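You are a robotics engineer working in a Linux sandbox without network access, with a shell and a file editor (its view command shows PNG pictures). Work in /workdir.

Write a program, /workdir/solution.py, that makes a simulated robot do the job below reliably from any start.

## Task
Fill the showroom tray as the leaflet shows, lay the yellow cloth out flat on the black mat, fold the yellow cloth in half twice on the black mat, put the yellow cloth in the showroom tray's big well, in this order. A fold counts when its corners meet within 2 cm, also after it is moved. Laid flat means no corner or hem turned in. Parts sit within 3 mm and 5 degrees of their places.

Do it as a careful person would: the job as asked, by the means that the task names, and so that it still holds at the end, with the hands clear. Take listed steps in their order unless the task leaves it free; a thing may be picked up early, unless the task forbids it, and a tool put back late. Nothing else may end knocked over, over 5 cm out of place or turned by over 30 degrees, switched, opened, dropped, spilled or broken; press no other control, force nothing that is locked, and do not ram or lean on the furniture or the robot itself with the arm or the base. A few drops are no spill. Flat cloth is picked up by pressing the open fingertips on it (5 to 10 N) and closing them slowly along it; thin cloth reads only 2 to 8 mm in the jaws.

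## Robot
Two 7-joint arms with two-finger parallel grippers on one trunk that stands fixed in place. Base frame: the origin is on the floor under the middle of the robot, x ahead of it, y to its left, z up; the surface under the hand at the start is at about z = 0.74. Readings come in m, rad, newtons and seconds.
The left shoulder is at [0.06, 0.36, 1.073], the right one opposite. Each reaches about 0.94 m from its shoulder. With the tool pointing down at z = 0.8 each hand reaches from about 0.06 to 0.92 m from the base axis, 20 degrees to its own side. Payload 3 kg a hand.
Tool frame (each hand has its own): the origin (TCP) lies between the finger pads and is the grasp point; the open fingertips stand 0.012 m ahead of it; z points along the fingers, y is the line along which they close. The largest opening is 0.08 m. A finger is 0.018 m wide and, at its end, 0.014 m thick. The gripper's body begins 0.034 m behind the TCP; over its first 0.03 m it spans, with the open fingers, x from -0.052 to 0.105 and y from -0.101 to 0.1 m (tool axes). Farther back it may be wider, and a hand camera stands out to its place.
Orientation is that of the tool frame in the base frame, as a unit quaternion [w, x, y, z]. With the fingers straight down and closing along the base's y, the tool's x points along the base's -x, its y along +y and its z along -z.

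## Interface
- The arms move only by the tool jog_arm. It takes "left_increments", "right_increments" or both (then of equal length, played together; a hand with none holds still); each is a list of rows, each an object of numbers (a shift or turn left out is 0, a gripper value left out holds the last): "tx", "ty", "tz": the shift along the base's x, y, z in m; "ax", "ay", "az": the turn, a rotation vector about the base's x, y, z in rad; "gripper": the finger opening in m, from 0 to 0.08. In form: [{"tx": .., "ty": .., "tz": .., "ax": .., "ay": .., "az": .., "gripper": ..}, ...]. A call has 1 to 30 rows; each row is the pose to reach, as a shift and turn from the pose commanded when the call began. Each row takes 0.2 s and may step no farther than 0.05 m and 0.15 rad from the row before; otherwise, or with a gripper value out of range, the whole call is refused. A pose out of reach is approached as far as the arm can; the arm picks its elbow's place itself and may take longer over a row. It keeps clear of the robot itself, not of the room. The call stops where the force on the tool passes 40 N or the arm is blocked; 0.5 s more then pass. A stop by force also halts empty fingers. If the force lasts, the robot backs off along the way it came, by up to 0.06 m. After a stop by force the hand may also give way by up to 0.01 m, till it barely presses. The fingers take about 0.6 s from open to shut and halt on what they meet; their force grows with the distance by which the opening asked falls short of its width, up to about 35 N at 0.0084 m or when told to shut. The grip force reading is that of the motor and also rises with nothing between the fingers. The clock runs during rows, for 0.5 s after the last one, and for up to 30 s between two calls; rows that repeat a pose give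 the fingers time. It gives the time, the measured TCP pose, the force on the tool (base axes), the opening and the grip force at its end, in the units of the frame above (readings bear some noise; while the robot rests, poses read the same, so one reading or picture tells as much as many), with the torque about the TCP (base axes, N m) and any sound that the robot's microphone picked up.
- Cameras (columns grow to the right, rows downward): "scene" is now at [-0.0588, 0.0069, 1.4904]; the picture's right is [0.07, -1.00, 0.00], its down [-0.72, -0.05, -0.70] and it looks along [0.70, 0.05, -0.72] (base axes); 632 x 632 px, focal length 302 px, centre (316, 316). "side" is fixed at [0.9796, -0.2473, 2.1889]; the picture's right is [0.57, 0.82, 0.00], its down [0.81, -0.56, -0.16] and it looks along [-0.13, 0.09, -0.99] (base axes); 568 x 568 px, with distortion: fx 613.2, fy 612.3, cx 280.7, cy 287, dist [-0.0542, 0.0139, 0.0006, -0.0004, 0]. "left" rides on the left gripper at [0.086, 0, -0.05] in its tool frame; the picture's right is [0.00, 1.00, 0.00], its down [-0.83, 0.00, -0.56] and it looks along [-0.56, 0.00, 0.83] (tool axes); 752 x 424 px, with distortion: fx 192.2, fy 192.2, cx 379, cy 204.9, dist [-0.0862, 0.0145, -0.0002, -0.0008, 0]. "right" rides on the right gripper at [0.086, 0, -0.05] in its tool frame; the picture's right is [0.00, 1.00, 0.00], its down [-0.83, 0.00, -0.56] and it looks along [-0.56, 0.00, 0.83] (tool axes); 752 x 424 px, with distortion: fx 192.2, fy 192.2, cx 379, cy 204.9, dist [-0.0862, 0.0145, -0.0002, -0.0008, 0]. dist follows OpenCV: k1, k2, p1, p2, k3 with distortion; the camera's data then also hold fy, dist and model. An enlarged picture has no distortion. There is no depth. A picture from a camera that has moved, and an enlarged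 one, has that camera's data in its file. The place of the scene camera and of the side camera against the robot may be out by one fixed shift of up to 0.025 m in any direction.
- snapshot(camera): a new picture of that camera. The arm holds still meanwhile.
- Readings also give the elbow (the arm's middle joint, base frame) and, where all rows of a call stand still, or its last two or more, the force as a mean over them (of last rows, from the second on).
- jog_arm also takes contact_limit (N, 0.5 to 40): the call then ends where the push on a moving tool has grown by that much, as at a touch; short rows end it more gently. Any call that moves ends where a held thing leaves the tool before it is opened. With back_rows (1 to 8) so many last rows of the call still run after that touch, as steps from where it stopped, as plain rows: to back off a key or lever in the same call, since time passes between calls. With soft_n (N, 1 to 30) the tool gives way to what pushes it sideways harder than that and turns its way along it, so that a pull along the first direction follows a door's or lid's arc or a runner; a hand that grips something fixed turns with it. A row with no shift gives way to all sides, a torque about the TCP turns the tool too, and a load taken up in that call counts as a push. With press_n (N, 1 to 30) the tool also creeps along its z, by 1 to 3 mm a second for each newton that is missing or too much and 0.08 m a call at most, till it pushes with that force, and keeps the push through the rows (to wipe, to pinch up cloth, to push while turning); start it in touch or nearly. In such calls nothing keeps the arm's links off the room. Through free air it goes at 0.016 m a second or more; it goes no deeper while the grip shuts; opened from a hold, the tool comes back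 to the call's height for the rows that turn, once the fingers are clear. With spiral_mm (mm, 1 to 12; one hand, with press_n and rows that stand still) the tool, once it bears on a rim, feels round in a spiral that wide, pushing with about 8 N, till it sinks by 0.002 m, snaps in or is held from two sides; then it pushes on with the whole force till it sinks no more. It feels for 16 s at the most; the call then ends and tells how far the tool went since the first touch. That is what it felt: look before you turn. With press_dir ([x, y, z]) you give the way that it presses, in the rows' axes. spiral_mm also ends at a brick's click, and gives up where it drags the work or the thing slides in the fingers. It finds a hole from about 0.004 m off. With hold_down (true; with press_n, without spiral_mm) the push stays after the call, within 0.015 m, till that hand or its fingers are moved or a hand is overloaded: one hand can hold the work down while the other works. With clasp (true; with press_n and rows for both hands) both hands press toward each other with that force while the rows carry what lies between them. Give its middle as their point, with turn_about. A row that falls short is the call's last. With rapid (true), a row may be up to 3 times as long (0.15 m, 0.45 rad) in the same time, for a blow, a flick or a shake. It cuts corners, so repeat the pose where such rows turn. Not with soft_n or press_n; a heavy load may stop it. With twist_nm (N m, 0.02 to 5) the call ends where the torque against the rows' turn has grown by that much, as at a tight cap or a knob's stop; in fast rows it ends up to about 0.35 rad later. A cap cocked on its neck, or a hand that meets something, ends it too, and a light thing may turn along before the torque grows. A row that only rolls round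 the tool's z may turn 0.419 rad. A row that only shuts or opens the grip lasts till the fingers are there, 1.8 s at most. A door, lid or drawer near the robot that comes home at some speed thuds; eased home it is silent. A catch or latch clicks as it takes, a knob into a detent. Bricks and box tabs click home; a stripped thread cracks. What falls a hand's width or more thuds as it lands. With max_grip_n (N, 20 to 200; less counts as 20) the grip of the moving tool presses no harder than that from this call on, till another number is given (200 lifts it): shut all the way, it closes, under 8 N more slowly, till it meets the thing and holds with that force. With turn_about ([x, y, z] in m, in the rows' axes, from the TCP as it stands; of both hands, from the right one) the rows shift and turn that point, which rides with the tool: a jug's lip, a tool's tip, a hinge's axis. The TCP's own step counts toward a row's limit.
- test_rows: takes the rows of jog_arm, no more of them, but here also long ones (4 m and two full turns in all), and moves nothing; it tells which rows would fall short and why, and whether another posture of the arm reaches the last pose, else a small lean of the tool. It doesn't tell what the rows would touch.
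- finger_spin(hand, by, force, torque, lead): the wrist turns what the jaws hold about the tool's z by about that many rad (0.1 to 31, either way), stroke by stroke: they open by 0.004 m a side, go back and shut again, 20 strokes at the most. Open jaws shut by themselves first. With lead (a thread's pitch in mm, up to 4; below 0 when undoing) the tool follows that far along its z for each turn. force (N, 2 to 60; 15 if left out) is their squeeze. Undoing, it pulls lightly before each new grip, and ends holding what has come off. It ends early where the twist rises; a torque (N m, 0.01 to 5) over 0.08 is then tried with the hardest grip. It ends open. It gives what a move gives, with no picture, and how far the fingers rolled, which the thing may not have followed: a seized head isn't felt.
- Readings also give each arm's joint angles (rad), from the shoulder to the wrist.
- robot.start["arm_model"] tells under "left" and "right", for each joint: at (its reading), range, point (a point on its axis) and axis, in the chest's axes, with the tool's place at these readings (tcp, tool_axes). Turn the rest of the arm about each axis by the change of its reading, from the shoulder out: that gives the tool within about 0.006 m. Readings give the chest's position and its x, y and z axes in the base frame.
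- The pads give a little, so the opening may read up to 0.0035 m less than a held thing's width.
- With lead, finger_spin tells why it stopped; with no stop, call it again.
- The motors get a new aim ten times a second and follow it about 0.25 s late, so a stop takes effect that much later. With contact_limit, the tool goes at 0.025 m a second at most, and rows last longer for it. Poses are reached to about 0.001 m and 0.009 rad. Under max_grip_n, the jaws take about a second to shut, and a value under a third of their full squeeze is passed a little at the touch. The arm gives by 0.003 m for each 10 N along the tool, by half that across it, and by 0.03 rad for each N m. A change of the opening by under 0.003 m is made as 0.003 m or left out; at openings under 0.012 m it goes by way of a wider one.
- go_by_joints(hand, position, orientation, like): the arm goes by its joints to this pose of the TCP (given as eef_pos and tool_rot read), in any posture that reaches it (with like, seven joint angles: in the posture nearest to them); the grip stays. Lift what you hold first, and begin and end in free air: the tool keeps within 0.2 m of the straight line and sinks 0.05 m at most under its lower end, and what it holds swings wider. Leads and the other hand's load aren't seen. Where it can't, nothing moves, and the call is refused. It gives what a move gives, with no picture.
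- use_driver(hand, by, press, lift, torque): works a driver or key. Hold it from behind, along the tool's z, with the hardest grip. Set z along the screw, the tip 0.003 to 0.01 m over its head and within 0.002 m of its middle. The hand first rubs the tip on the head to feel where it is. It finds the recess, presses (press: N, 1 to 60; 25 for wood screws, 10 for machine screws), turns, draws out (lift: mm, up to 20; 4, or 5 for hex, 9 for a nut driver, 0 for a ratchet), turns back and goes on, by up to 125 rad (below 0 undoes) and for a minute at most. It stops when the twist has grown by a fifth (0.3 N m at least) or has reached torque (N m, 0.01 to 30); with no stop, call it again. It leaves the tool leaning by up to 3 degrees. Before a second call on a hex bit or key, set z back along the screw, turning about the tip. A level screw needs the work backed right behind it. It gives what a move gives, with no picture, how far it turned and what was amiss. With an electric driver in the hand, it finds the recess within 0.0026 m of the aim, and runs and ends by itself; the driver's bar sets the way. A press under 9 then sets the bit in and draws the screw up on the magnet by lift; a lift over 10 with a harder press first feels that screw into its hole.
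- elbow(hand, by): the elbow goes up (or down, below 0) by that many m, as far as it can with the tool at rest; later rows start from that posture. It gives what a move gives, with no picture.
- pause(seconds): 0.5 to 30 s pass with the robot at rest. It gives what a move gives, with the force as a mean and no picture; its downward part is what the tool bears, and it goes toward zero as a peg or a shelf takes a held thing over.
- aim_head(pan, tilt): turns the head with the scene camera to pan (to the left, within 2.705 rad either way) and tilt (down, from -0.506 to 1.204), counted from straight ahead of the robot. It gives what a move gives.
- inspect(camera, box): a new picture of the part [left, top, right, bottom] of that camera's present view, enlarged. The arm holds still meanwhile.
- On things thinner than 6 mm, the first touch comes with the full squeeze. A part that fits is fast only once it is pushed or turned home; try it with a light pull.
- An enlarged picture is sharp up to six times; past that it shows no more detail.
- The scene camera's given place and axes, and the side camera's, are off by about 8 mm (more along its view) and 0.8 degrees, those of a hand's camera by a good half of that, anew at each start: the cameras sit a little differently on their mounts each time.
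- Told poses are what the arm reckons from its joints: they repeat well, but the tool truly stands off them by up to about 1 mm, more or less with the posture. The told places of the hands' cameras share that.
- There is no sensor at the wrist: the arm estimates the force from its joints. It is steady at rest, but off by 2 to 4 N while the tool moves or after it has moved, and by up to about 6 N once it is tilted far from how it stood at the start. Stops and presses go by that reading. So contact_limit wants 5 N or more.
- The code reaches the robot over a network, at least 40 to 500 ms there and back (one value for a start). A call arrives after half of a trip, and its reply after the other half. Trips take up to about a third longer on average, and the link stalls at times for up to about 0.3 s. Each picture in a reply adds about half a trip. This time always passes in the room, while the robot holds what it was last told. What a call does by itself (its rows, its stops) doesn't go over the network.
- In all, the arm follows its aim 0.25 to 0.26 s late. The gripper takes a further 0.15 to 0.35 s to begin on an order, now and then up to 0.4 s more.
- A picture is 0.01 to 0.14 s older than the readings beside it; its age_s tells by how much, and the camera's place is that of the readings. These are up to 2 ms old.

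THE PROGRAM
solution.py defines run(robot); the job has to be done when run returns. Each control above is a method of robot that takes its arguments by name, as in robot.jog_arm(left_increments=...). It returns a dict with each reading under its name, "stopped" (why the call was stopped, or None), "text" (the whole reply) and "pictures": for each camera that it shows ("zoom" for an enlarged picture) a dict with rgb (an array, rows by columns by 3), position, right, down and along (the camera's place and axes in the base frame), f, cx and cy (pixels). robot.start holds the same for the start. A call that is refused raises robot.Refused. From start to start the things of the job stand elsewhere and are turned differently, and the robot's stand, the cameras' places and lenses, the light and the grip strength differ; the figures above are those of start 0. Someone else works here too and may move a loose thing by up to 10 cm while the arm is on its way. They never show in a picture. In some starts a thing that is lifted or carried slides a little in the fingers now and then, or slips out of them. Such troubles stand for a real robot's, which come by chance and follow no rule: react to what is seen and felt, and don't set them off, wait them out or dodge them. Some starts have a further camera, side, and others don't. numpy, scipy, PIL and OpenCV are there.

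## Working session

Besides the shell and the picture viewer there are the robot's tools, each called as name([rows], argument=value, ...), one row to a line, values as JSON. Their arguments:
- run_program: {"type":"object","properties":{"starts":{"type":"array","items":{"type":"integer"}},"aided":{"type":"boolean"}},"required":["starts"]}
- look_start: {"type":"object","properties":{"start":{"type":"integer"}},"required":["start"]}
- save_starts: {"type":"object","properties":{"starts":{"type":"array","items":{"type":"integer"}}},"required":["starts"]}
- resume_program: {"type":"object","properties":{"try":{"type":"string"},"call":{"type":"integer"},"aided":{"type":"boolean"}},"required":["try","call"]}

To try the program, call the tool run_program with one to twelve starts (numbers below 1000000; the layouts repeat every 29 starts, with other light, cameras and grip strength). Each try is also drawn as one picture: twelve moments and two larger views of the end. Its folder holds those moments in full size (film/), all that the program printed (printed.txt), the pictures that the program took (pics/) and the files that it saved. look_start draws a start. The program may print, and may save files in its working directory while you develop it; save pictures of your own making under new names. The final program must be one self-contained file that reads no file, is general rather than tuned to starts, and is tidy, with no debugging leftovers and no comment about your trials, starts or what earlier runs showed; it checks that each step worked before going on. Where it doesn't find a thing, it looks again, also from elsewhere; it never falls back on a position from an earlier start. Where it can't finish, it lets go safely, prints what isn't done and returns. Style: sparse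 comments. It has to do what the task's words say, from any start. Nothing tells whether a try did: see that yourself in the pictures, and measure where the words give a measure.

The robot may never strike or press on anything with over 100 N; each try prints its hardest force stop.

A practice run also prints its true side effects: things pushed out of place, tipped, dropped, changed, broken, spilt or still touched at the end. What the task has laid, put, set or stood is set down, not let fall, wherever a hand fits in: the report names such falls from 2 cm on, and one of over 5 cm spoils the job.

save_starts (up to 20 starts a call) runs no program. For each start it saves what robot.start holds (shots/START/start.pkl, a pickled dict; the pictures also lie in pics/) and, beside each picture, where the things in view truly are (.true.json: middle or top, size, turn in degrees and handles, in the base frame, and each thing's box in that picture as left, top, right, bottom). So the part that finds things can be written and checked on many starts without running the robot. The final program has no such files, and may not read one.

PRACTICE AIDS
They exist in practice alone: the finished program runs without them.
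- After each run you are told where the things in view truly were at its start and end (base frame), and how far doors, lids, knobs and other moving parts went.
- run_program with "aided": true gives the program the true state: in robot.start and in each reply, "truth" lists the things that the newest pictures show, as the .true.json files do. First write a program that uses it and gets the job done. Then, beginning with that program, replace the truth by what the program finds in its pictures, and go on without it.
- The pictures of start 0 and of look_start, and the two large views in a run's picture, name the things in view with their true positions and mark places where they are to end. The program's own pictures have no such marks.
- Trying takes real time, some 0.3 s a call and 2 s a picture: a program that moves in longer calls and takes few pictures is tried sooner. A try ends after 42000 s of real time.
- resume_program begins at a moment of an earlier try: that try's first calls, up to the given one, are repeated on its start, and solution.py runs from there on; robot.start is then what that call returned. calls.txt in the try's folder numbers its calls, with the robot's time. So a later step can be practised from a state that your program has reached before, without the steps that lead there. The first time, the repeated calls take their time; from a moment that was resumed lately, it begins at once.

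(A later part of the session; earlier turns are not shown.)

```bash
cd /workdir && cat src/c_room.py && cat src/f_main.py && cat src/e_cloth.py
```

```text
# ---------------------------------------------------------------- what is where, and ways through it

STOCK = [(PACK, colour) for colour in ORDER] + [(WATCH, colour) for colour in ORDER] + \
    [(CHARGER, 'blue')] * 4 + [(BOTTLE, 'sky')]
LENS_PLACE = np.array([0.086, 0, -0.05])
LENS_AXIS = np.array([-0.56, 0, 0.83])
LEAFLET_END, WALL = 0.45, -0.32


def walls(centre, half, radius, height):
    points = skin((*half, 0), radius)
    return np.unique(points[rim_distance(points[:, :2], half, radius) > -0.001], axis=0) + at(centre, height)


TRAY_SKIN = np.concatenate([lattice(np.linspace(-0.087, 0.25, 21), np.linspace(-0.168, 0.088, 16), [0]),
                            walls((0, 0), (0.087, 0.089), 0, 0.02), walls(RINGS[4], (0.017, 0.017), 0.017, 0.013),
                            *(walls(slot, (0.014, 0.022), 0, 0.013) for slot in SLOTS.values())])

# low and high corners of the boxes that make up one half of the hand, in its own frame
BODY = np.array([[[-0.052, 0, -0.126], [0.034, 0.101, -0.034]], [[0, 0, -0.086], [0.105, 0.028, -0.034]],
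                 [[-0.058, 0, -0.24], [0.058, 0.058, -0.105]]])
FINGER = np.array([[[-0.009, 0, -0.002], [0.009, 0.015, TIP]], [[-0.0105, 0, -0.016], [0.0105, 0.02, -0.002]],
                   [[-0.0105, 0, -0.034], [0.0105, 0.028, -0.016]]])
BODY_CORNERS = np.concatenate([lattice(box[:, 0], box[1, 1] * np.array([-1, 1]), box[:, 2]) for box in BODY])


def box_gap(points, low, high):
    gaps = [np.maximum(low[k] - points[..., k], points[..., k] - high[k]) for k in range(3)]
    return np.maximum(np.maximum(gaps[0], gaps[1]), gaps[2])


class Room:
    def __init__(self, rig):
        self.rig = rig
        self.table = 0.74
        self.tray = self.leaflet = self.mat = None
        self.parts = []

    # -- free space

    def off_mat(self, xy):
        return rim_distance((xy - self.mat.pos[:2]) @ self.mat.rot[:2, :2], MAT.half, 0)

    def off_tray(self, xy):
        return rim_distance((xy - self.tray.pos[:2]) @ self.tray.rot[:2, :2] - PLATE_MIDDLE, PLATE_HALF, 0)

    def floor(self, xy):
        return self.table + TRAY_FLOOR * (self.off_tray(xy) < 0)

    def clearance(self, points):
        """How far these points keep from the table, and from the leaflet and the wall by the tray."""
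        gap = points[..., 2] - self.table - 0.002
        if self.leaflet:
            foot, normal = self.leaflet
            side = points[..., 1] - foot[1]
            gap = np.min([gap, np.maximum((points - foot) @ normal, side - LEAFLET_END), side - WALL], axis=0)
        return gap

    def gaps(self, arm, poses, opening, parts, load=None):
        """For each pose, how far the hand and its load keep from each of the parts, and (None) from the rest."""
        poses = np.asarray(poses, float).reshape(-1, 6)
        rots, wrist = tool_rot(poses[:, 3:]), arm.wrist(poses)
        corners = poses[:, None, :3] + BODY_CORNERS @ rots.transpose(0, 2, 1)
        rest = np.minimum(self.clearance(corners).min(1), self.clearance(wrist) - 0.07) - 0.005
        skins = {part: part.world(part.kind.skin) for part in parts}
        skins[None] = self.tray.world(TRAY_SKIN) if self.tray else np.zeros((1, 3))
        low, high = poses[:, :3].min(0) - [0.25, 0.25, 0.12], poses[:, :3].max(0) + 0.25
        gaps = {}
        for owner, points in skins.items():
            points = points[((points > low) & (points < high)).all(1)]
            local = ((points - poses[:, None, :3]) @ rots).astype(np.float32)
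            gap = np.linalg.norm(points[::4] - wrist[:, None], axis=-1).min(1, initial=1) - 0.07
            if load:
                gap = np.minimum(gap, box_gap((local - load.pos) @ load.rot, -load.kind.half, load.kind.half).min(1, initial=1))
            local[..., 1] = np.abs(local[..., 1])
            for box in np.r_[BODY, FINGER + [0, opening / 2, 0]].astype(np.float32):
                wide = 0.003 * bool(owner and owner.kind.tall and box[0, 2] < -0.05)
                gap = np.minimum(gap, box_gap(local, *box).min(1, initial=1) - wide)
            gaps[owner] = gap
        gaps[None] = np.minimum(gaps[None], rest)
        return gaps

    def gap(self, arm, poses, opening, parts=None, load=None):
        apart = np.linalg.norm(np.reshape(poses, (-1, 6))[:, :2] - self.rig.other(arm).pos[:2], axis=1) - 0.24
        return np.min([apart, *self.gaps(arm, poses, opening, self.parts if parts is None else parts, load).values()], axis=0)

    def route(self, arm, start, end, heights, *shape):
        """Stops from over the start to over the end, at the first of these heights that has a free way."""
        vias = lattice(np.arange(0.55, 0.9, 0.05), (start[1] + end[1]) / 2 + np.arange(-0.25, 0.26, 0.05), [0])[:, :2]
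        detour = np.linalg.norm(vias - start[:2], axis=1) + np.linalg.norm(vias - end[:2], axis=1)
        for z in heights:
            a, b = level(start, z), level(end, z)
            ways = [[a, b]]
            for via in vias[np.argsort(detour)][:25]:
                ways += [[a, np.r_[via, z, (a[3:] + b[3:]) / 2], b], [a, np.r_[via, a[2:]], np.r_[via, b[2:]], b]]
            needed = min(0.008, self.gap(arm, [a, b], *shape).min() - 0.001)
            spare = min(0.008, arm.slack([a, b]).min() - 0.002)
            if needed < 0.001:
                continue
            for way in ways:
                poses = np.concatenate([np.linspace(p, q, 1 + row_count(q - p, 0.05)) for p, q in zip(way, way[1:])])
                if arm.slack(poses).min() >= spare and all(self.gap(arm, some, *shape).min() >= needed
                                                           for some in (poses[::5], poses)):
                    return way
        return None

    def travel(self, arm, end, opening=None):
        """Take the empty hand over everything to this pose."""
        self.untwist(arm)
        z = max(min(arm.pos[2], end[2]), self.table + 0.11)
        way = self.route(arm, arm.pose, end, (z, z + 0.05, z + 0.1), opening or arm.opening)
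        if way is None:
            return False
        if arm.pos[2] < way[0][2] - 0.002:
            if not arm.go(way[0]):
                return False
        return arm.go(*way[1:-1], *([way[-1]] if end[2] < way[-1][2] - 0.002 else []), end, opening=opening)

    def untwist(self, arm):
        """Bring a shoulder or wrist that has wound itself up back into the plain posture."""
        joints = arm.read('joint angles')
        if abs(joints[2]) > 1.2 or abs(joints[4]) > 1.6 or arm.angles[1] > 1:
            high = level(arm.pose, max(arm.pos[2], self.table + 0.24))
            arm.go(high)
            high[:2], high[4:] = arm.shoulder[:2] + 0.62 * along(arm.azimuth(high)), 0
            try:
                arm.settle(high)
            except self.rig.robot.Refused:
                pass

    def berth(self, arm):
        return np.array([0.6, 0.55 if arm.side > 0 else self.tray.pos[1] - 0.06, self.table + 0.24])

    def park(self, arm):
        end = np.r_[self.berth(arm), 0, 0, 0]
        end[3] = arm.azimuth(end) + arm.side * np.clip(arm.side * (arm.angles[0] - arm.azimuth(arm.pos)), 0, 4.5)
        if norm(arm.pos - end[:3]) > 0.02:
            self.travel(arm, end)

    # -- looking

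    def aim(self, arm, target, eyes, opening=None, yaws=np.arange(24) * math.pi / 12):
        """Put the hand's camera at the first of these places from which it can face the target."""
        for eye in eyes:
            angles = lattice(yaws, (0, 0.2, 0.4, 0.6, 0.75), [0])
            rots = tool_rot(angles)
            poses = arm.unwrap(np.c_[eye - rots @ LENS_PLACE, angles])
            off = np.arccos(np.clip(rots @ LENS_AXIS @ unit(target - eye), -1, 1))
            good = (off < 0.3) & (arm.slack(poses) > 0.012) & (poses[:, 2] > self.table + 0.1) & \
                (self.gap(arm, poses, 0.08) > 0.008)
            cost = np.where(good, off + 0.15 * np.abs(poses[:, 3] - arm.angles[0]), np.inf)
            if good.any() and self.travel(arm, poses[np.argmin(cost)], opening):
                return True
        return False

    def look_down(self, arm, spot, half, height=0.3):
        target = at(spot, self.table)
        back = at(unit(arm.shoulder[:2] - target[:2]), 0)
        if self.aim(arm, target, [target + height * UP + back * d for d in (0, 0.05, 0.1, 0.18, 0.26)], opening=0.08):
            return [arm.camera.zoom(cube(target, [half, half, 0]))]
        return []

    def find_tray(self):
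        """Find the tray, and from several sides of it the right camera's mount error."""
        rig, arm = self.rig, self.rig.right
        balance(rig.head.whole or rig.head.snap())
        self.park(rig.left)
        for spot in ((0.74, -0.33), (0.72, -0.15), (0.6, -0.4), (0.7, 0.05)):
            self.aim(arm, at(spot, self.table), [at(spot, self.table + 0.32) - [0.1, 0, 0]])
            balance(arm.camera.snap())
            self.tray = find_tray(arm.camera.whole, self.table, tray_kind(FLOORS.values()))
            if self.tray:
                break
        else:
            raise Trouble('the tray was not found')
        self.tray.pos[2] = self.table + TRAY_FLOOR
        self.leaflet = self.tray.world([0.255, 0, 0]), self.tray.rot @ [-0.9, 0, 0.44]
        views = [arm.camera.whole]
        self.tray.pos[2] = self.touch(arm, self.tray.world([0, -0.02, 0]), self.tray.yaw - math.pi / 2)
        self.table = self.tray.pos[2] - TRAY_FLOOR
        row = self.tray.world(at((POCKETS['red'] + POCKETS['green']) / 2, 0))
        for turn, out in ((0, 0.03), (-1, 0.12), (-2, 0.12), (-2, -0.01), (-3, 0.1)):
            yaw = self.tray.yaw + turn * math.pi / 2
            eye = row + at(out * along(yaw), 0.18)
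            if self.aim(arm, row, [eye - [back, 0, 0] for back in (0, 0.02, 0.05)], yaws=yaw + np.array([0, -0.3, 0.3])):
                views.append(arm.camera.zoom(self.tray.world(np.concatenate([e[0] for e in FLOORS.values()])) +
                                             cube([0, 0, 0], 0.012)[:, None]))
        fit([self.tray], views, cameras=[arm.camera], reaches=(0.012, 0.012, 0.008, 0.005, 0.003, 0.002, 0.001, 0.001))
        if self.tray.support < 0.7:
            raise Trouble('the tray could not be measured')

    def follow_tray(self, riders):
        """Measure the tray again; if it has slid, the riders go along with it."""
        arm, old = self.rig.right, copy.copy(self.tray)
        covered = {part.colour for part in self.parts if part.kind is WATCH and self.off_tray(part.pos[:2]) < 0}
        seen = copy.copy(old)
        seen.kind = tray_kind([PLATE] + [FLOORS[colour] for colour in ORDER if colour not in covered])
        views = self.look_down(arm, old.world(at(PLATE_MIDDLE, 0))[:2], 0.18)
        fit([seen], views, self.parts, reaches=(0.012, 0.008, 0.005, 0.003, 0.002, 0.001))
        if seen.support < 0.5:
            seen = find_tray(arm.camera.snap(), self.table, seen.kind)
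            if seen is None:
                raise Trouble('the tray was lost from sight')
            seen.pos[2] = old.pos[2]
            fit([seen], views, reaches=(0.005, 0.003, 0.002, 0.001))
        note('tray', seen, old)
        if np.linalg.norm(seen.world(PLATE[0]) - old.world(PLATE[0]), axis=1).max() > 0.0015:
            for thing in [self.tray, *riders]:
                thing.pos, thing.rot = seen.world((thing.pos - old.pos) @ old.rot), seen.rot @ old.rot.T @ thing.rot

    def touch(self, arm, spot, yaw):
        """The height of the surface at this spot, by feel."""
        pose = arm.unwrap(np.r_[spot + (TIP + 0.035) * UP, yaw, 0, 0])
        self.travel(arm, pose, 0.04)
        arm.go(raised(pose, -0.027), speed=0.025, contact_limit=6)
        for _ in range(3):
            before = arm.pos[2]
            arm.grip(0.04, rows=6, press_n=6)
            if before - arm.pos[2] < 0.002:
                break
        height = arm.pos[2] - TIP
        arm.go(raised(pose, 0.05), opening=0.08)
        return height

    def find_leaflet(self):
        arm, views = self.rig.right, []
        for side in (-0.1, 0.02, -0.04, 0.1):
            if self.aim(arm, self.tray.world([0.1, side, 0]), [self.tray.world([0.1, side, 0.28])],
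                        yaws=self.tray.yaw + np.array([-1.3, 1.3])):
                views.append(arm.camera.snap())
            found = len(views) > 1 and find_leaflet(views[-2:], self.tray, self.table)
            if found:
                self.leaflet = found
                return

    def survey(self, wanted, near=()):
        """Find the wanted parts afresh: near these places, then beside the tray, then all over the table."""
        origin = self.tray.pos[:2]
        rounds = [[xy + side for xy in near for side in ((0.04, 0.03), (-0.04, -0.03))],
                  origin + [(0.17, 0.17), (0.15, 0.32), (0.05, 0.34), (-0.05, 0.33), (-0.03, 0.17)],
                  origin + [(0.07, 0.2), (0, 0), (0.17, -0.02), (0.07, -0.12), (0, 0.46), (0.18, 0.44), (0.1, 0.6)]]
        wanted, views, spots = list(wanted), [], []
        for stops in rounds:
            for spot in stops:
                views += self.look_over(spot)
                spots.append(spot)
            for kind, colour in dict.fromkeys(wanted * bool(views)):
                box = np.min(spots, axis=0) - 0.13, np.max(spots, axis=0) + 0.13
                for part in find_parts(kind, colour, views, self.floor, box, self.parts, wanted.count((kind, colour))):
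                    if part.fallen or part.support < 0.55 or \
                            sum(view.sees(view.project(part.world(kind.skin))).all() for view in views) < 1 + kind.tall:
                        views += self.look_over(part.pos[:2] + [0.02, 0]) + self.look_over(part.pos[:2] - [0.03, 0.03])
                        box = part.pos[:2] - 0.03, part.pos[:2] + 0.03
                        part = next(iter(find_parts(kind, colour, views[-2:], self.floor, box, self.parts)), None)
                    if part:
                        if part.fallen and kind is PACK:
                            label_up(views, part)
                        self.parts.append(part)
                        wanted.remove((kind, colour))
            if not wanted:
                break
        for part in self.parts:
            seen = copy.copy(part)
            fit([seen], views, [other for other in self.parts if other is not part], reaches=(0.003, 0.002, 0.001))
            if seen.support > 0.5 and not part.placed:
                part.pos, part.rot = seen.pos, seen.rot
        return wanted

    def look_over(self, spot):
        """A view from above, by the right hand where it gets there."""
        for arm in self.rig.arms[::-1]:
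            if norm(spot - arm.shoulder[:2]) < 0.93:
                self.park(self.rig.other(arm))
                views = self.look_down(arm, spot, 0.11)
                if views:
                    return views
        return []

    def calibrate(self):
        """Find the mount errors of the head's and the left hand's cameras from the parts."""
        rig = self.rig
        middle = np.mean([part.pos for part in self.parts], axis=0)
        self.park(rig.right)
        calibrate(rig.head, [rig.head.zoom([part.pos + cube([0, 0, 0], 0.04) for part in self.parts])],
                  self.parts, self.floor)
        views = []
        target = at(middle[:2] + [-0.02, 0.06], self.table)
        for offset in ((-0.1, 0.1, 0.24), (0.02, 0.2, 0.22), (0, 0.04, 0.26)):
            back = at(unit(rig.left.shoulder[:2] - target[:2]), 0)
            if self.aim(rig.left, target, [target + offset + back * d for d in (0, 0.04, 0.08, 0.14)]):
                if not views:
                    balance(rig.left.camera.snap())
                views.append(rig.left.camera.zoom(cube(target, [0.12, 0.12, 0])))
        if views:
            calibrate(rig.left.camera, views, self.parts, self.floor)
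        self.park(rig.left)

    def find_mat(self):
        rig, area = self.rig, self.tray.world([0.1, 0.57, -TRAY_FLOOR])
        self.mat = find_mat([rig.head.zoom(cube(area, [0.3, 0.35, 0]))], self.tray, self.table)
        if self.mat is None and self.look_down(rig.left, area[:2], 0.3):
            self.mat = find_mat([rig.left.camera.snap()], self.tray, self.table)
        if self.mat is None:
            raise Trouble('the mat was not found')


# ---------------------------------------------------------------- the job

def fill_tray(room):
    room.find_tray()
    room.find_leaflet()
    missing = room.survey(STOCK)
    if missing:
        raise Trouble('not all parts were found')
    room.calibrate()
    room.find_mat()
    Filler(room).fill()


# ---------------------------------------------------------------- seeing the cloth

SIDE, CELL = 0.27, 0.001
Tip = collections.namedtuple('Tip', 'pos inward angle merit')


class Outline:
    """The rim of the yellow area that a view shows on the table, anticlockwise in steps of a millimetre."""

    def __init__(self, view, z, middle, half):
        grid = mesh(middle - half, middle + half, CELL)
        pixels = view.project(np.dstack([grid, np.full(grid.shape[:2], z)]))
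        shown = view.sees(pixels, 1) & (sample(hand_mask(view), pixels) == 0)
        mask = ((sample(tint(view, 'yellow'), pixels) > 0.5) & shown).astype(np.uint8)
        mask = cv2.morphologyEx(mask, cv2.MORPH_CLOSE, np.ones((3, 3), np.uint8))
        rims = cv2.findContours(mask, cv2.RETR_EXTERNAL, cv2.CHAIN_APPROX_NONE)[0]
        rim = max(rims, key=cv2.contourArea, default=np.zeros((1, 1, 2), np.int32))
        self.area = cv2.contourArea(rim) * CELL ** 2
        self.points, self.tips, self.whole = grid[rim[:, 0, 1], rim[:, 0, 0]], [], False
        if self.area < 0.002:
            return
        loop = np.r_[self.points, self.points[:1]]
        run = np.r_[0, np.cumsum(np.linalg.norm(np.diff(ndimage.gaussian_filter1d(loop, 1, axis=0), axis=0), axis=1))]
        self.points = np.stack([np.interp(np.arange(0, run[-1], CELL), run, loop[:, k]) for k in range(2)], -1)
        sure = ndimage.binary_erosion(shown, iterations=3)
        self.open = sure[tuple(((self.points - grid[0, 0]) / CELL).round().astype(int).T)]
        self.whole = self.open.mean() > 0.98
        self.tips = [self.tip(k) for k in self.bends() if self.open[self.around(k, -12, 12)].all()]

    @property
    def middle(self):
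        return (self.points.min(0) + self.points.max(0)) / 2

    def around(self, k, first, last):
        return np.arange(k + first, k + last + 1) % len(self.points)

    def bends(self):
        back, ahead = (np.roll(self.points, n, axis=0) - self.points for n in (14, -14))
        turn = np.arctan2(ahead[:, 0] * back[:, 1] - ahead[:, 1] * back[:, 0], -(ahead * back).sum(1))
        return np.flatnonzero((turn > 0.6) & (turn == ndimage.maximum_filter1d(turn, 25, mode='wrap')))

    def tip(self, k):
        """A bend of the rim, with a merit that tells how much it looks like one of the cloth's own corners."""
        sides, rough = [], 0.0
        for first, last in ((3, 28), (-28, -3)):
            points = self.points[self.around(k, first, last)]
            _, spread, axes = np.linalg.svd(points - points.mean(0))
            sides.append(axes[0] * np.sign(axes[0] @ (points.mean(0) - self.points[k])))
            rough += spread[1] / 5
        angle = math.acos(np.clip(sides[0] @ sides[1], -1, 1))
        merit = math.exp(-((angle - QUARTER) / 0.3) ** 2 - (rough / 0.002) ** 2)
        return Tip(self.points[k], unit(sides[0] + sides[1]), angle, merit)


# ---------------------------------------------------------------- handling the cloth

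class Hands:
    def __init__(self, room):
        self.room, self.rig = room, room.rig
        self.surface = room.table + 0.002
        self.where = room.mat.pos[:2]

    def look(self, arm=None):
        """The cloth's outline from straight above, clear of the fingers."""
        room, arm = self.room, arm or self.rig.left
        other = self.rig.other(arm)
        other.go(raised(other.pose, max(0.0, self.surface + 0.12 - other.pos[2])), np.r_[room.berth(other), other.angles[0], 0, 0], speed=0.24)
        for _ in range(3):
            yaw = arm.azimuth(self.where)
            eye = at(self.where - 0.1 * along(yaw), self.surface + 0.35)
            room.travel(arm, np.r_[eye - tool_rot([yaw, 0.6, 0]) @ LENS_PLACE, yaw, 0.6, 0], 0.08)
            view = arm.camera.zoom(cube(at(self.where, self.surface), [0.22, 0.24, 0]))
            cloth = Outline(view, self.surface + 0.002, self.where, 0.33)
            self.where = cloth.middle
            if cloth.whole:
                return cloth
        return cloth

    def pose(self, arm, spot, across, spare=0.012):
        """The most upright pose with the fingertips on this spot and the jaws along that direction, or None."""
        yaw, pitch = lattice(heading(across) + np.array([QUARTER, -QUARTER]), (0, 0.15, 0.3, 0.45, 0.6)).T
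        ahead = 0.006 * pitch * np.cos(pitch) - TIP * np.sin(pitch)
        poses = arm.unwrap(np.c_[spot[0] + ahead * np.cos(yaw), spot[1] + ahead * np.sin(yaw),
                                 self.surface + 0.0015 + 0.009 * np.sin(pitch) + TIP * np.cos(pitch), yaw, pitch, 0 * yaw])
        turn = arm.side * (poses[:, 3] - arm.azimuth(spot))
        cost = np.where(arm.slack(poses) > spare, pitch + 0.1 * np.abs(turn - 2.0), np.inf)
        return poses[np.argmin(cost)] if np.isfinite(cost.min()) else None

    def press(self, arms, openings, force=7):
        for arm in arms:
            arm.opening = openings[-1]
        return self.rig.jog({arm: [{'gripper': float(w)} for w in openings] for arm in arms},
                            press_n=force, press_dir=[0, 0, -1], max_grip_n=200)

    def pinch(self, poses, opening=0.055):
        """From just above, press the open fingertips on the cloth and close them; tell whether all hands have it."""
        self.rig.go({arm: [raised(pose, 0.025)] for arm, pose in poses.items()}, opening=opening)
        self.rig.go({arm: [raised(pose, 0.003)] for arm, pose in poses.items()}, speed=0.04)
        self.press(poses, [opening] * 4)
        if self.press(poses, np.r_[np.arange(opening, 0, -0.005)[1:], 0, 0, 0])['stopped']:
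            self.press(poses, [0] * 4)
        self.rig.go({arm: [raised(arm.pose, 0.015)] for arm in poses}, speed=0.05)
        return all(map(self.holds, poses))

    @staticmethod
    def holds(arm):
        return 0.0008 < arm.width < 0.02

    def unpinch(self, arms, opening=0.05):
        self.rig.go({arm: [level(arm.pose, self.surface + TIP + 0.004)] for arm in arms}, speed=0.04)
        self.press(arms, [0, 0, 0], 5)
        self.press(arms, np.r_[np.linspace(0.012, opening, 7), opening], 5)
        self.rig.go({arm: [raised(arm.pose, 0.02), raised(arm.pose, 0.1)] for arm in arms}, speed=0.1)
```

```bash
cd /workdir && cat dev/cl.py && cat dev/mk.sh dev/r.sh
```

```text
def tilted(pose, by):
    return np.r_[pose[:3], tool_angles(rot_vec([0, -by, 0]) @ tool_rot(pose[3:]), pose[3])]
def near_tip(o, xy): return min(o.tips, key=lambda t: norm(t.pos - xy))
def close(tag, H, c):
    v = H.rig.head.zoom(cube(at(c, 0.76), [0.05, 0.16, 0.02])); im = v.rgb[..., ::-1].copy()
    cv2.putText(im, tag, (5, 30), 0, 1.0, (0, 0, 255), 2); SHOTS.append(im); sheet()
def two(H, P, Q, kind, way, yc=0.03, release='press'):
    rig, room = H.rig, H.room; L, R = rig.arms; line = unit(P.pos - Q.pos); body = perp(line) * np.sign(perp(line) @ (P.inward + Q.inward))
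    if kind == 'bis': w = 0.055; poses = {a: H.pose(a, t.pos + 0.02 * t.inward, perp(t.inward)) for a, t in ((L, P), (R, Q))}
    if kind == 'edge': w = 0.04; poses = {a: H.pose(a, t.pos - 0.012 * a.side * line + 0.012 * body, body) for a, t in ((L, P), (R, Q))}
    if kind == 'small': w = 0.028; poses = {a: H.pose(a, t.pos - 0.011 * a.side * line + 0.008 * body, body) for a, t in ((L, P), (R, Q))}
    if kind == 'tip': w = 0.034; poses = {a: H.pose(a, t.pos + 0.011 * t.inward, perp(t.inward)) for a, t in ((L, P), (R, Q))}
    print(kind, *poses.values())
    rig.go({a: [level(p, 0.88)] for a, p in poses.items()}, opening=w)
    print('pinch', H.pinch(poses, w), L.width, R.width)
    d = norm(L.pos - R.pos); turn = wrap(QUARTER - heading(L.pos - R.pos)); yaws = {a: a.angles[0] + turn for a in rig.arms}
    ends = lambda x, d, z, t=0: {a: [tilted(np.r_[x, yc + a.side * d / 2, z, yaws[a], 0, 0], t)] for a in rig.arms}
    rig.go({a: [level(a.pose, 0.88)] for a in rig.arms})
    rig.go(ends(0.68, d - 0.01, 1.05))
    rig.go(ends(0.68, 0.37, 1.05), speed=0.025, contact_limit=5); d = norm(L.pos - R.pos); print('taut', d, L.read('ft_force'), R.read('ft_force'))
    shot('taut', room); d -= 0.012
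    if way < 0:
        rig.go(ends(0.87, d, 1.04, 0.55)); rig.go(ends(0.61, d, 0.80), speed=0.15); rig.go(ends(0.56, d, 0.785), speed=0.1); rig.go(ends(0.57, d, 0.76), speed=0.06)
    else:
        rig.go(ends(0.51, d, 1.04)); rig.go(ends(0.76, d, 0.80), speed=0.15); rig.go(ends(0.805, d, 0.785), speed=0.1); rig.go(ends(0.795, d, 0.76), speed=0.06)
    if way < 0: close('down', H, L.pos[:2] / 2 + R.pos[:2] / 2)
    if release == 'press': H.unpinch(rig.arms, w)
    else:
        rig.jog({a: [{'gripper': g} for g in (0.012, 0.02, 0.03, 0.04, 0.04)] for a in rig.arms}); rig.go({a: [raised(a.pose, 0.02), raised(a.pose, 0.1)] for a in rig.arms}, speed=0.1)
    H.where = np.array([0.68, yc])
    o = H.look(); top('after ' + kind + ' ' + release, o); print(SPY[0].t, np.round(SPY[0].own() * 1000).astype(int).tolist(), SPY[0].cloth['lies_open']); return o

def stroke(H, lines, force=4, w=0.0):
    rig = H.rig; ends = {a: H.pose(a, np.array(q), perp(np.subtract(q, p))) for a, (p, q) in lines.items()}
    starts = {a: ends[a] + np.r_[np.subtract(p, q), 0, 0, 0, 0] for a, (p, q) in lines.items()}
    rig.go({a: [level(p, 0.86)] for a, p in starts.items()}, opening=w)
    rig.go({a: [raised(p, 0.004)] for a, p in starts.items()}, speed=0.12)
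    H.press(lines, [w] * 4, force)
    rig.go({a: [level(ends[a], a.pos[2])] for a in lines}, speed=0.05, press_n=force, press_dir=[0, 0, -1])
    for a in lines: say('stroke', a)
    rig.go({a: [raised(a.pose, 0.1)] for a in lines})
def both(tag, H):
    o = H.look(); top(tag, o); print(SPY[0].t, tag, np.round(SPY[0].own() * 1000).astype(int).tolist(), SPY[0].cloth['lies_open'], SPY[0].cloth['top_z']); return o
def peek(tag, H, arm, p, az, half=0.04, up=0.13, out=0.16):
    p = at(p, 0.75)
    if H.room.aim(arm, p, [p + at(out * along(az), up + k) for k in (0, 0.03, 0.06)], 0.08):
        v = arm.camera.zoom(cube(p, [half, half, 0.01])); im = v.rgb[..., ::-1]
        px = v.project(cube(p, [half, half, 0.01])); c = px.mean(0); r = int(np.ptp(px, axis=0).max() / 2 * 0.8)
        im = cv2.resize(cv2.getRectSubPix(np.ascontiguousarray(im), (2 * r, 2 * r), tuple(map(float, c))), (380, 380), interpolation=cv2.INTER_CUBIC)
        cv2.putText(im, tag, (5, 22), 0, 0.7, (0, 0, 255), 2); SHOTS.append(im); sheet()
    else: print('no peek', tag)
def own(tag): print(SPY[0].t, tag, np.round(SPY[0].own() * 1000).astype(int).tolist(), SPY[0].cloth['lies_open'], SPY[0].cloth['top_z'])
def iron(H, arm, start, out, roll=0.025, force=8, span=0.08):
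    start = np.array(start); p = H.pose(arm, start + 0.04 * unit(out), out); p[:2] -= 0.04 * unit(out)
    y = tool_rot(p[3:])[:, 1]; s = np.sign(y[:2] @ out); q = p.copy(); q[5] = roll
    if tool_rot(q[3:])[2, 1] * s < 0: q[5] = -roll
    H.room.travel(arm, level(q, 0.82), 0.0); arm.go(raised(q, 0.004), speed=0.1); H.press([arm], [0] * 4, force)
    d = unit(out); arm.opening = span
    H.rig.jog({arm: [{'gripper': float(g), 'tx': float(d[0] * g / 2), 'ty': float(d[1] * g / 2)} for g in np.r_[np.linspace(0.012, span, 10), span, span]]}, press_n=force, press_dir=[0, 0, -1])
    say('iron', arm); arm.go(raised(arm.pose, 0.08))
def drag(H, arm, start, by, force=8, w=0.0):
    start = np.array(start); p = H.pose(arm, start, perp(by)); H.room.travel(arm, level(p, 0.82), w); arm.go(raised(p, 0.005), speed=0.1); H.press([arm], [w] * 4, force)
    arm.go(arm.pose + np.r_[by, 0, 0, 0, 0], speed=0.04, press_n=force, press_dir=[0, 0, -1]); arm.go(raised(arm.pose, 0.06))
    arm.camera.zoom(cube(arm.pos, 0.05)); own('drag')
def pitched(arm, spot, yaw, pitch, rise, H):
    ahead = 0.006 * pitch * np.cos(pitch) - TIP * np.sin(pitch)
    return np.r_[spot + ahead * along(yaw), H.surface + 0.0015 + 0.009 * abs(np.sin(pitch)) + TIP * np.cos(pitch) + rise, yaw, pitch, 0]
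def side(H, P, Q, way, yc=0.03, w=0.05):
    rig, room = H.rig, H.room; L, R = rig.arms; line = unit(P - Q); body = perp(line) * np.sign(perp(line) @ (H.where - P))
    poses = {a: H.pose(a, t - 0.02 * a.side * line + 0.012 * body, line) for a, t in ((L, P), (R, Q))}
    rig.go({a: [level(p, 0.88)] for a, p in poses.items()}, opening=w)
    print('side pinch', H.pinch(poses, w), L.width, R.width, L.angles, R.angles)
    d = norm(L.pos - R.pos); turn = wrap(QUARTER - heading(L.pos - R.pos)); yaws = {a: a.angles[0] + turn for a in rig.arms}
    ends = lambda x, d, rise, t=0: {a: [pitched(a, np.array([x, yc + a.side * d / 2]), yaws[a], t * np.sign(math.cos(yaws[a])), rise, H)] for a in rig.arms}
    rig.go({a: [level(a.pose, 0.88)] for a in rig.arms})
    rig.go(ends(0.68, d - 0.01, 0.29, 0.5 * way))
    rig.go(ends(0.68, 0.3, 0.29, 0.5 * way), speed=0.025, contact_limit=5); d = norm(L.pos - R.pos); print('taut', d, L.read('ft_force'), R.read('ft_force'))
    shot('taut', room); d -= 0.01
    if way < 0:
        rig.go(ends(0.87, d, 0.28, 0.6)); rig.go(ends(0.63, d, 0.03, 0.0), speed=0.15); rig.go(ends(0.59, d, 0.008), speed=0.1); rig.go(ends(0.57, d, 0.002), speed=0.06)
    else:
        rig.go(ends(0.51, d, 0.28, 0.5)); rig.go(ends(0.76, d, 0.03, 0.4), speed=0.15); rig.go(ends(0.80, d, 0.008, 0.3), speed=0.1); rig.go(ends(0.82, d, 0.002, 0.3), speed=0.06)
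    H.press(rig.arms, [0, 0, 0], 6)
    rig.jog({a: [{'gripper': float(g), 'ty': a.side * float(g) / 2 * 0.8} for g in (0.012, 0.02, 0.028, 0.036, 0.044, 0.052, 0.06, 0.06)] for a in rig.arms}, press_n=6, press_dir=[0, 0, -1])
    rig.go({a: [raised(a.pose, 0.02), raised(a.pose, 0.1)] for a in rig.arms}, speed=0.1)
    H.where = np.array([0.69, yc])
    return both('side %d' % way, H)

def edge_round(H, P, Q, body, w=0.04, yc=0.05, xe=0.6, stretch=True):
    rig, room = H.rig, H.room; L, R = rig.arms; line = unit(P - Q); d = norm(P - Q)
    pit = -0.3 if d < 0.2 else 0.0
    poses = {a: a.unwrap(pitched(a, t, heading(line * a.side), pit, 0, H)) for a, t in ((L, P), (R, Q))}
    print('slack', [a.slack(p) for a, p in poses.items()], d)
    rig.go({a: [level(p, 0.88) + np.r_[line * a.side * 0.04, 0, 0, 0, 0]] for a, p in poses.items()}, opening=w)
    print('pinch', H.pinch(poses, w), L.width, R.width, L.pos, R.pos)
    d = norm(L.pos - R.pos)
    ends = lambda x, d, z, t=0: {a: [tilted(np.r_[x, yc + a.side * d / 2, z, a.side * QUARTER, 0, 0], t)] for a in rig.arms}
    rig.go({a: [level(a.pose, 0.88)] for a in rig.arms})
    rig.go(ends(0.7, d - 0.003, 1.05))
    if stretch: rig.go(ends(0.7, 0.3, 1.05), speed=0.025, contact_limit=5); d = norm(L.pos - R.pos) - 0.006; print('taut', d, L.read('ft_force'), R.read('ft_force'))
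    shot('taut', room); d -= 0.002
    rig.go(ends(0.88, d, 1.02, 0.6)); rig.go(ends(xe + 0.05, d, 0.79, 0.2), speed=0.15); rig.go(ends(xe, d, 0.772), speed=0.08); rig.go(ends(xe - 0.003, d, 0.758), speed=0.05)
    close('down', H, np.array([xe, yc]))
    H.press(rig.arms, [0, 0, 0], 6)
    rig.jog({a: [{'gripper': float(g), 'tx': -float(g) / 2} for g in (0.012, 0.02, 0.028, 0.036, w + 0.004, w + 0.004)] + [{'tx': -w / 2 - k} for k in (0.007, 0.012, 0.017)] for a in rig.arms}, press_n=6, press_dir=[0, 0, -1])
    rig.go({a: [raised(a.pose, 0.02), raised(a.pose, 0.1)] for a in rig.arms}, speed=0.1)
    H.where = np.array([xe + 0.1, yc])
    return both('edge', H)
def is_true(t): return np.linalg.norm(SPY[0].own()[:, :2] - t.pos, axis=1).min() < 0.012

def gaps4():
    c = SPY[0].own(); return np.round([norm(c[i] - c[j]) * 1000 for i, j in ((0, 1), (1, 2), (2, 3), (3, 0), (0, 2), (1, 3))])
def rect(o):
    b = cv2.boxPoints(cv2.minAreaRect((o.points * 1000).astype(np.float32))).astype(float) / 1000; c = b.mean(0)
    u, v = b[1] - b[0], b[2] - b[1]
    if abs(u[0]) < abs(v[0]): u, v = v, u
    return c, u * np.sign(u[0]), v * np.sign(v[1])
def fold1(H, o, xe, yc, w=0.04, off=0.0):
    rig = H.rig; L, R = rig.arms; c, u, v = rect(o); print('rect', c, u, v)
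    poses = {a: H.pose(a, c + off * unit(u) + a.side * (v / 2 - 0.012 * unit(v)), u) for a in rig.arms}
    rig.go({a: [level(p, 0.88)] for a, p in poses.items()}, opening=w)
    print('pinch', H.pinch(poses, w), L.width, R.width)
    d = norm(L.pos - R.pos); turn = wrap(QUARTER - heading(L.pos - R.pos)); yaws = {a: a.angles[0] + turn for a in rig.arms}
    ends = lambda x, z, t=0: {a: [tilted(np.r_[x, yc + a.side * d / 2, z, yaws[a], 0, 0], t)] for a in rig.arms}
    rig.go({a: [level(a.pose, 0.9)] for a in rig.arms}, speed=0.12); shot('mid', H.room); print(gaps4())
    rig.go(ends(xe + 0.18, 0.9, 0.3), speed=0.15); rig.go(ends(xe + 0.04, 0.775, 0.3), speed=0.1); rig.go(ends(xe, 0.762, 0.3), speed=0.06)
    rig.jog({a: [{'gripper': g} for g in (0.012, 0.02, 0.025, 0.025)] for a in rig.arms})
    rig.go({a: [raised(a.pose, 0.02), raised(a.pose, 0.1)] for a in rig.arms}, speed=0.1)
    H.where = np.array([xe + 0.06, yc]); o = both('fold1', H); print(gaps4()); return o
def fold2(H, o, w=0.05):
    rig = H.rig; L, R = rig.arms; c, u, v = rect(o); print('rect', c, u, v)
    p = H.pose(L, c, v); H.room.travel(L, level(p, 0.85), w)
    print('pinch', H.pinch({L: raised(p, 0.002)}, w), L.width)
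    L.go(level(L.pose, 0.9), speed=0.12); shot('mid', H.room); print(gaps4())
    d = at(unit(v), 0); q = lambda s, z: np.r_[at(c, z) + s * d, p[3:]]
    L.go(q(0.05, 0.9), speed=0.15); L.go(q(-0.09, 0.778), speed=0.1); L.go(q(-0.125, 0.763), speed=0.06)
    rig.jog({L: [{'gripper': g} for g in (0.012, 0.02, 0.025, 0.025)]}); L.go(raised(L.pose, 0.02), raised(L.pose, 0.1), speed=0.1)
    H.where = c - 0.06 * unit(v); o = both('fold2', H); print(gaps4()); return o

def slide(H, arm, start, stops, across, w=0.06, force=5, speed=0.05, lift=True):
    """stops: list of (dx, dy, turn)"""
    p = H.pose(arm, np.array(start), across); H.room.travel(arm, level(p, 0.82), w); arm.go(raised(p, 0.005), speed=0.1); H.press([arm], [w] * 4, force)
    base = arm.pose
    for dx, dy, t in stops:
        q = base + np.r_[dx, dy, 0, t, 0, 0]; q[2] = arm.pos[2]
        print('slide', arm.go(q, speed=speed, press_n=force, press_dir=[0, 0, -1]), arm.pose)
    if lift: arm.go(raised(arm.pose, 0.06))

def probe(H, arm, tag, spot, across, w, force, step=0.005):
    p = raised(H.pose(arm, np.array(spot), across), 0.002); H.room.travel(arm, level(p, 0.82), w); arm.go(raised(p, 0.004), speed=0.08)
    H.press([arm], [w] * 4, force); z0 = arm.pos[2]
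    r = H.press([arm], np.r_[np.arange(w, 0, -step)[1:], 0, 0, 0], force)
    if r['stopped']: H.press([arm], [0] * 4, force)
    w0 = arm.width; z1 = arm.pos[2]; arm.go(raised(arm.pose, 0.035), speed=0.06)
    v = H.rig.head.zoom(cube(at(spot, 0.76), [0.04, 0.06, 0.02])); v = arm.camera.zoom(cube(arm.pos - [0, 0, 0.025], 0.035)); im = v.rgb[..., ::-1].copy()
    cv2.putText(im, tag, (5, 30), 0, 1.0, (0, 0, 255), 2); SHOTS.append(im); sheet()
    print(tag, 'z', z0, z1, 'w', w0, arm.width); own(tag)
    H.unpinch([arm], w + 0.005)

def doze(H, arm, edge, out, depth, w, roll, force=7, follow=1.0, step=0.004, pitch=None):
    """inner finger's face is depth inside the edge; the outer finger is lower by roll"""
    out = unit(out); spot = np.array(edge) + out * (w / 2 - depth)
    p = H.pose(arm, spot, out); y = tool_rot(p[3:])[:, 1]; s = np.sign(y[:2] @ out); p[5] = roll
    if tool_rot(p[3:])[2, 1] * s > 0: p[5] = -roll
    p[:2] -= (tool_rot(p[3:])[:2, 2] @ out) * TIP * out
    p = raised(p, 0.002 + abs(roll) * (w / 2 + 0.014)); H.room.travel(arm, level(p, 0.82), w); arm.go(raised(p, 0.002), speed=0.08)
    H.press([arm], [w] * 4, force); z0 = arm.pos[2]; tq = arm.read('ft_torque'); arm.opening = 0.0
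    gs = np.r_[np.arange(w, 0, -step)[1:], 0, 0, 0]; lag = np.r_[w, gs[:-1]]
    rows = [{'gripper': float(g), 'tx': float(-out[0] * (w - l) / 2 * follow), 'ty': float(-out[1] * (w - l) / 2 * follow), 'tz': float(-abs(roll) * (w - l) / 2)} for g, l in zip(gs, lag)]
    r = H.rig.jog({arm: rows}, press_n=force, press_dir=[0, 0, -1], max_grip_n=200)
    if r['stopped']: H.press([arm], [0] * 4, force)
    print('doze z', z0, arm.pos[2], 'w', arm.width, tq)
def show(H, arm, tag, up=0.035):
    arm.go(raised(arm.pose, up), speed=0.06)
    v = arm.camera.zoom(cube(arm.pos - [0, 0, 0.025], 0.035)); im = v.rgb[..., ::-1].copy()
    cv2.putText(im, tag, (5, 30), 0, 1.0, (0, 0, 255), 2); SHOTS.append(im); sheet()
    print(tag, 'w', arm.width); own(tag)

def toe(arm, spot, yaw, pitch, H):
    """the lowest edge of the fingertips on this spot"""
    rot = tool_rot([yaw, pitch, 0]); e = rot @ [0.009, 0, TIP], rot @ [-0.009, 0, TIP]; e = min(e, key=lambda v: v[2])
    return arm.unwrap(np.r_[at(spot, H.surface + 0.001) - e, yaw, pitch, 0])
def toe_pinch(H, arm, spot, yaw, pitch, w, force=7):
    p = toe(arm, np.array(spot), yaw, pitch, H); H.room.travel(arm, level(p, 0.83), w); arm.go(raised(p, 0.005), speed=0.08)
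    H.press([arm], [w] * 4, force); z0 = arm.pos
    r = H.press([arm], np.r_[np.arange(w, 0, -0.005)[1:], 0, 0, 0], force)
    if r['stopped']: H.press([arm], [0] * 4, force)
    print('toe', z0 - p[:3], arm.width)

def trial(rig, stops):
    rows = {}
    for a, ps in stops.items():
        path = [a.pose] + list(ps); pts = [path[0]]
        for p, q in zip(path, path[1:]): pts += list(np.linspace(p, q, 4)[1:])
        rows[a.name + '_increments'] = [dict(zip(('tx', 'ty', 'tz', 'ax', 'ay', 'az'), map(float, np.r_[p[:3] - a.pos, Rotation.from_matrix(tool_rot(p[3:]) @ a.rot.T).as_rotvec()]))) for p in pts[1:]]
    return rig.robot.test_rows(**rows)

def turned(pose, rv):
    return np.r_[pose[:3], tool_angles(rot_vec(rv) @ tool_rot(pose[3:]), pose[3])]
def foldA(H, ml, mr, xe, yc, w=0.04):
    rig = H.rig; L, R = rig.arms; u = -perp(unit(ml - mr))
    poses = {a: H.pose(a, m - a.side * 0.008 * perp(u), u) for a, m in ((L, ml), (R, mr))}
    rig.go({a: [level(p, 0.88)] for a, p in poses.items()}, opening=w)
    print('pinch', H.pinch(poses, w), L.width, R.width, L.pos - poses[L][:3], R.pos - poses[R][:3], L.read('ft_torque'), R.read('ft_torque'))
    d = norm(L.pos - R.pos); turn = wrap(QUARTER - heading(L.pos - R.pos)); yaws = {a: a.angles[0] + turn for a in rig.arms}
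    ends = lambda x, z, t=0: {a: [tilted(np.r_[x, yc + a.side * d / 2, z, yaws[a], 0, 0], t)] for a in rig.arms}
    rig.go({a: [level(a.pose, 0.9)] for a in rig.arms}, speed=0.12)
    rig.go(ends(xe + 0.18, 0.9, 0.3), speed=0.15); rig.go(ends(xe + 0.04, 0.775, 0.3), speed=0.1); rig.go(ends(xe, 0.762, 0.3), speed=0.06)
    rig.jog({a: [{'gripper': g} for g in (0.012, 0.02, 0.025, 0.025)] for a in rig.arms})
    rig.go({a: [raised(a.pose, 0.02), raised(a.pose, 0.1)] for a in rig.arms}, speed=0.1)
    H.where = np.array([xe + 0.06, yc]); o = both('fold1', H); print(gaps4()); return o
def foldB(H, near, far, ye, pr=0.5, pl=-0.3, w=0.04):
    rig = H.rig; L, R = rig.arms; u = unit(far - near); h = heading(u)
    poses = {R: toe(R, near, h, pr, H), L: toe(L, far, h, pl, H)}
    print(rig.go({L: [level(poses[L], 0.88) + [0, 0.1, 0, 0, 0, 0]], R: [level(poses[R], 0.86) - [0, 0.15, 0, 0, 0, 0]]}, opening=w))
    print('pinch', H.pinch(poses, w), L.width, R.width, L.pos - poses[L][:3], R.pos - poses[R][:3]); shot('pinched', H.room, at(near, 0.76))
    v = at(perp(u), 0); y0 = (near[1] + far[1]) / 2
    ends = lambda y, dz, t=0: {a: [turned(p + np.r_[v * (y - y0) + dz * UP, 0, 0, 0], t * at(u, 0))] for a, p in poses.items()}
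    print(rig.go(ends(y0, 0.145), speed=0.1)); shot('up', H.room); print(gaps4())
    for a in rig.arms:
        im = a.camera.zoom(cube(a.pos - [0, 0, 0.04], 0.07)).rgb[..., ::-1].copy(); SHOTS.append(im)
    print(rig.go(ends(ye + 0.18, 0.145, 0.2), speed=0.12), rig.go(ends(ye + 0.04, 0.02, 0.2), speed=0.1), rig.go(ends(ye, 0.008, 0.2), speed=0.06))
    rig.jog({a: [{'gripper': g} for g in (0.012, 0.02, 0.025, 0.025)] for a in rig.arms})
    rig.go({a: [raised(a.pose, 0.02), raised(a.pose, 0.1)] for a in rig.arms}, speed=0.1)
    H.where = np.array([near[0] + 0.06, ye + 0.06]); o = both('fold2', H); print(gaps4()); return o

def peel(H, arm, spot, yaw, by, w=0.04, force=5):
    p = toe(arm, np.array(spot), yaw, -0.3, H); H.room.travel(arm, level(p, 0.83), w); arm.go(raised(p, 0.006), speed=0.08)
    H.press([arm], [w] * 4, force)
    arm.go(arm.pose + np.r_[by, 0, 0, 0, 0], speed=0.02, press_n=force, press_dir=[0, 0, -1]); arm.go(raised(arm.pose, 0.03), speed=0.05)
    SHOTS.append(arm.camera.zoom(cube(at(spot, 0.745), [0.03, 0.08, 0.01])).rgb[..., ::-1].copy()); own('peel')

def stow(H, length=0.175):
    room, R = H.room, H.rig.right; p = R.pose; well = room.tray.pos
    R.go(level(p, 0.742 + length + 0.06), speed=0.1); shot('hang', room, R.pos - [0, 0, 0.05]); print(gaps4(), R.width)
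    SHOTS.append(R.camera.zoom(cube(R.pos - [0, 0, 0.05], 0.09)).rgb[..., ::-1].copy())
    d = np.array([-1, 1, 0]) / 2 ** 0.5; end = well + d * (0.095 - (0.19 - length)); ang = p[3:] - [QUARTER, 0, 0]
    q = lambda s, z: np.r_[end - d * s + z * UP, ang]
    print(R.go(q(length + 0.015, length + 0.05), speed=0.15)); print(gaps4())
    print(R.go(q(length + 0.01, length + 0.015), q(0.04, 0.04), q(0, 0.02), speed=0.08))
    R.grip(0.025, rows=4); R.go(raised(R.pose, 0.02), raised(R.pose, 0.1), speed=0.1)
    H.where = well[:2]; o = H.look(R); top('well', o); own('well'); print(gaps4()); peek('well', H, R, well[:2], 2.5, 0.1)
#!/bin/bash
cd /workdir; cat src/*.py dev/dbg.py dev/hooks.py dev/bases_data.py dev/res.py $(for j in $@; do echo dev/$j.py; done) > solution.py; python3 -m py_compile solution.py; date
#!/bin/bash
cd /workdir; date; r=$(ls -d runs/* | tail -1); echo $r; grep -v 'as much as was asked' $r/log.txt | cut -c1-200; tail -n 1 $r/calls.txt; cp $r/sheet.png tmp/m1.png
```

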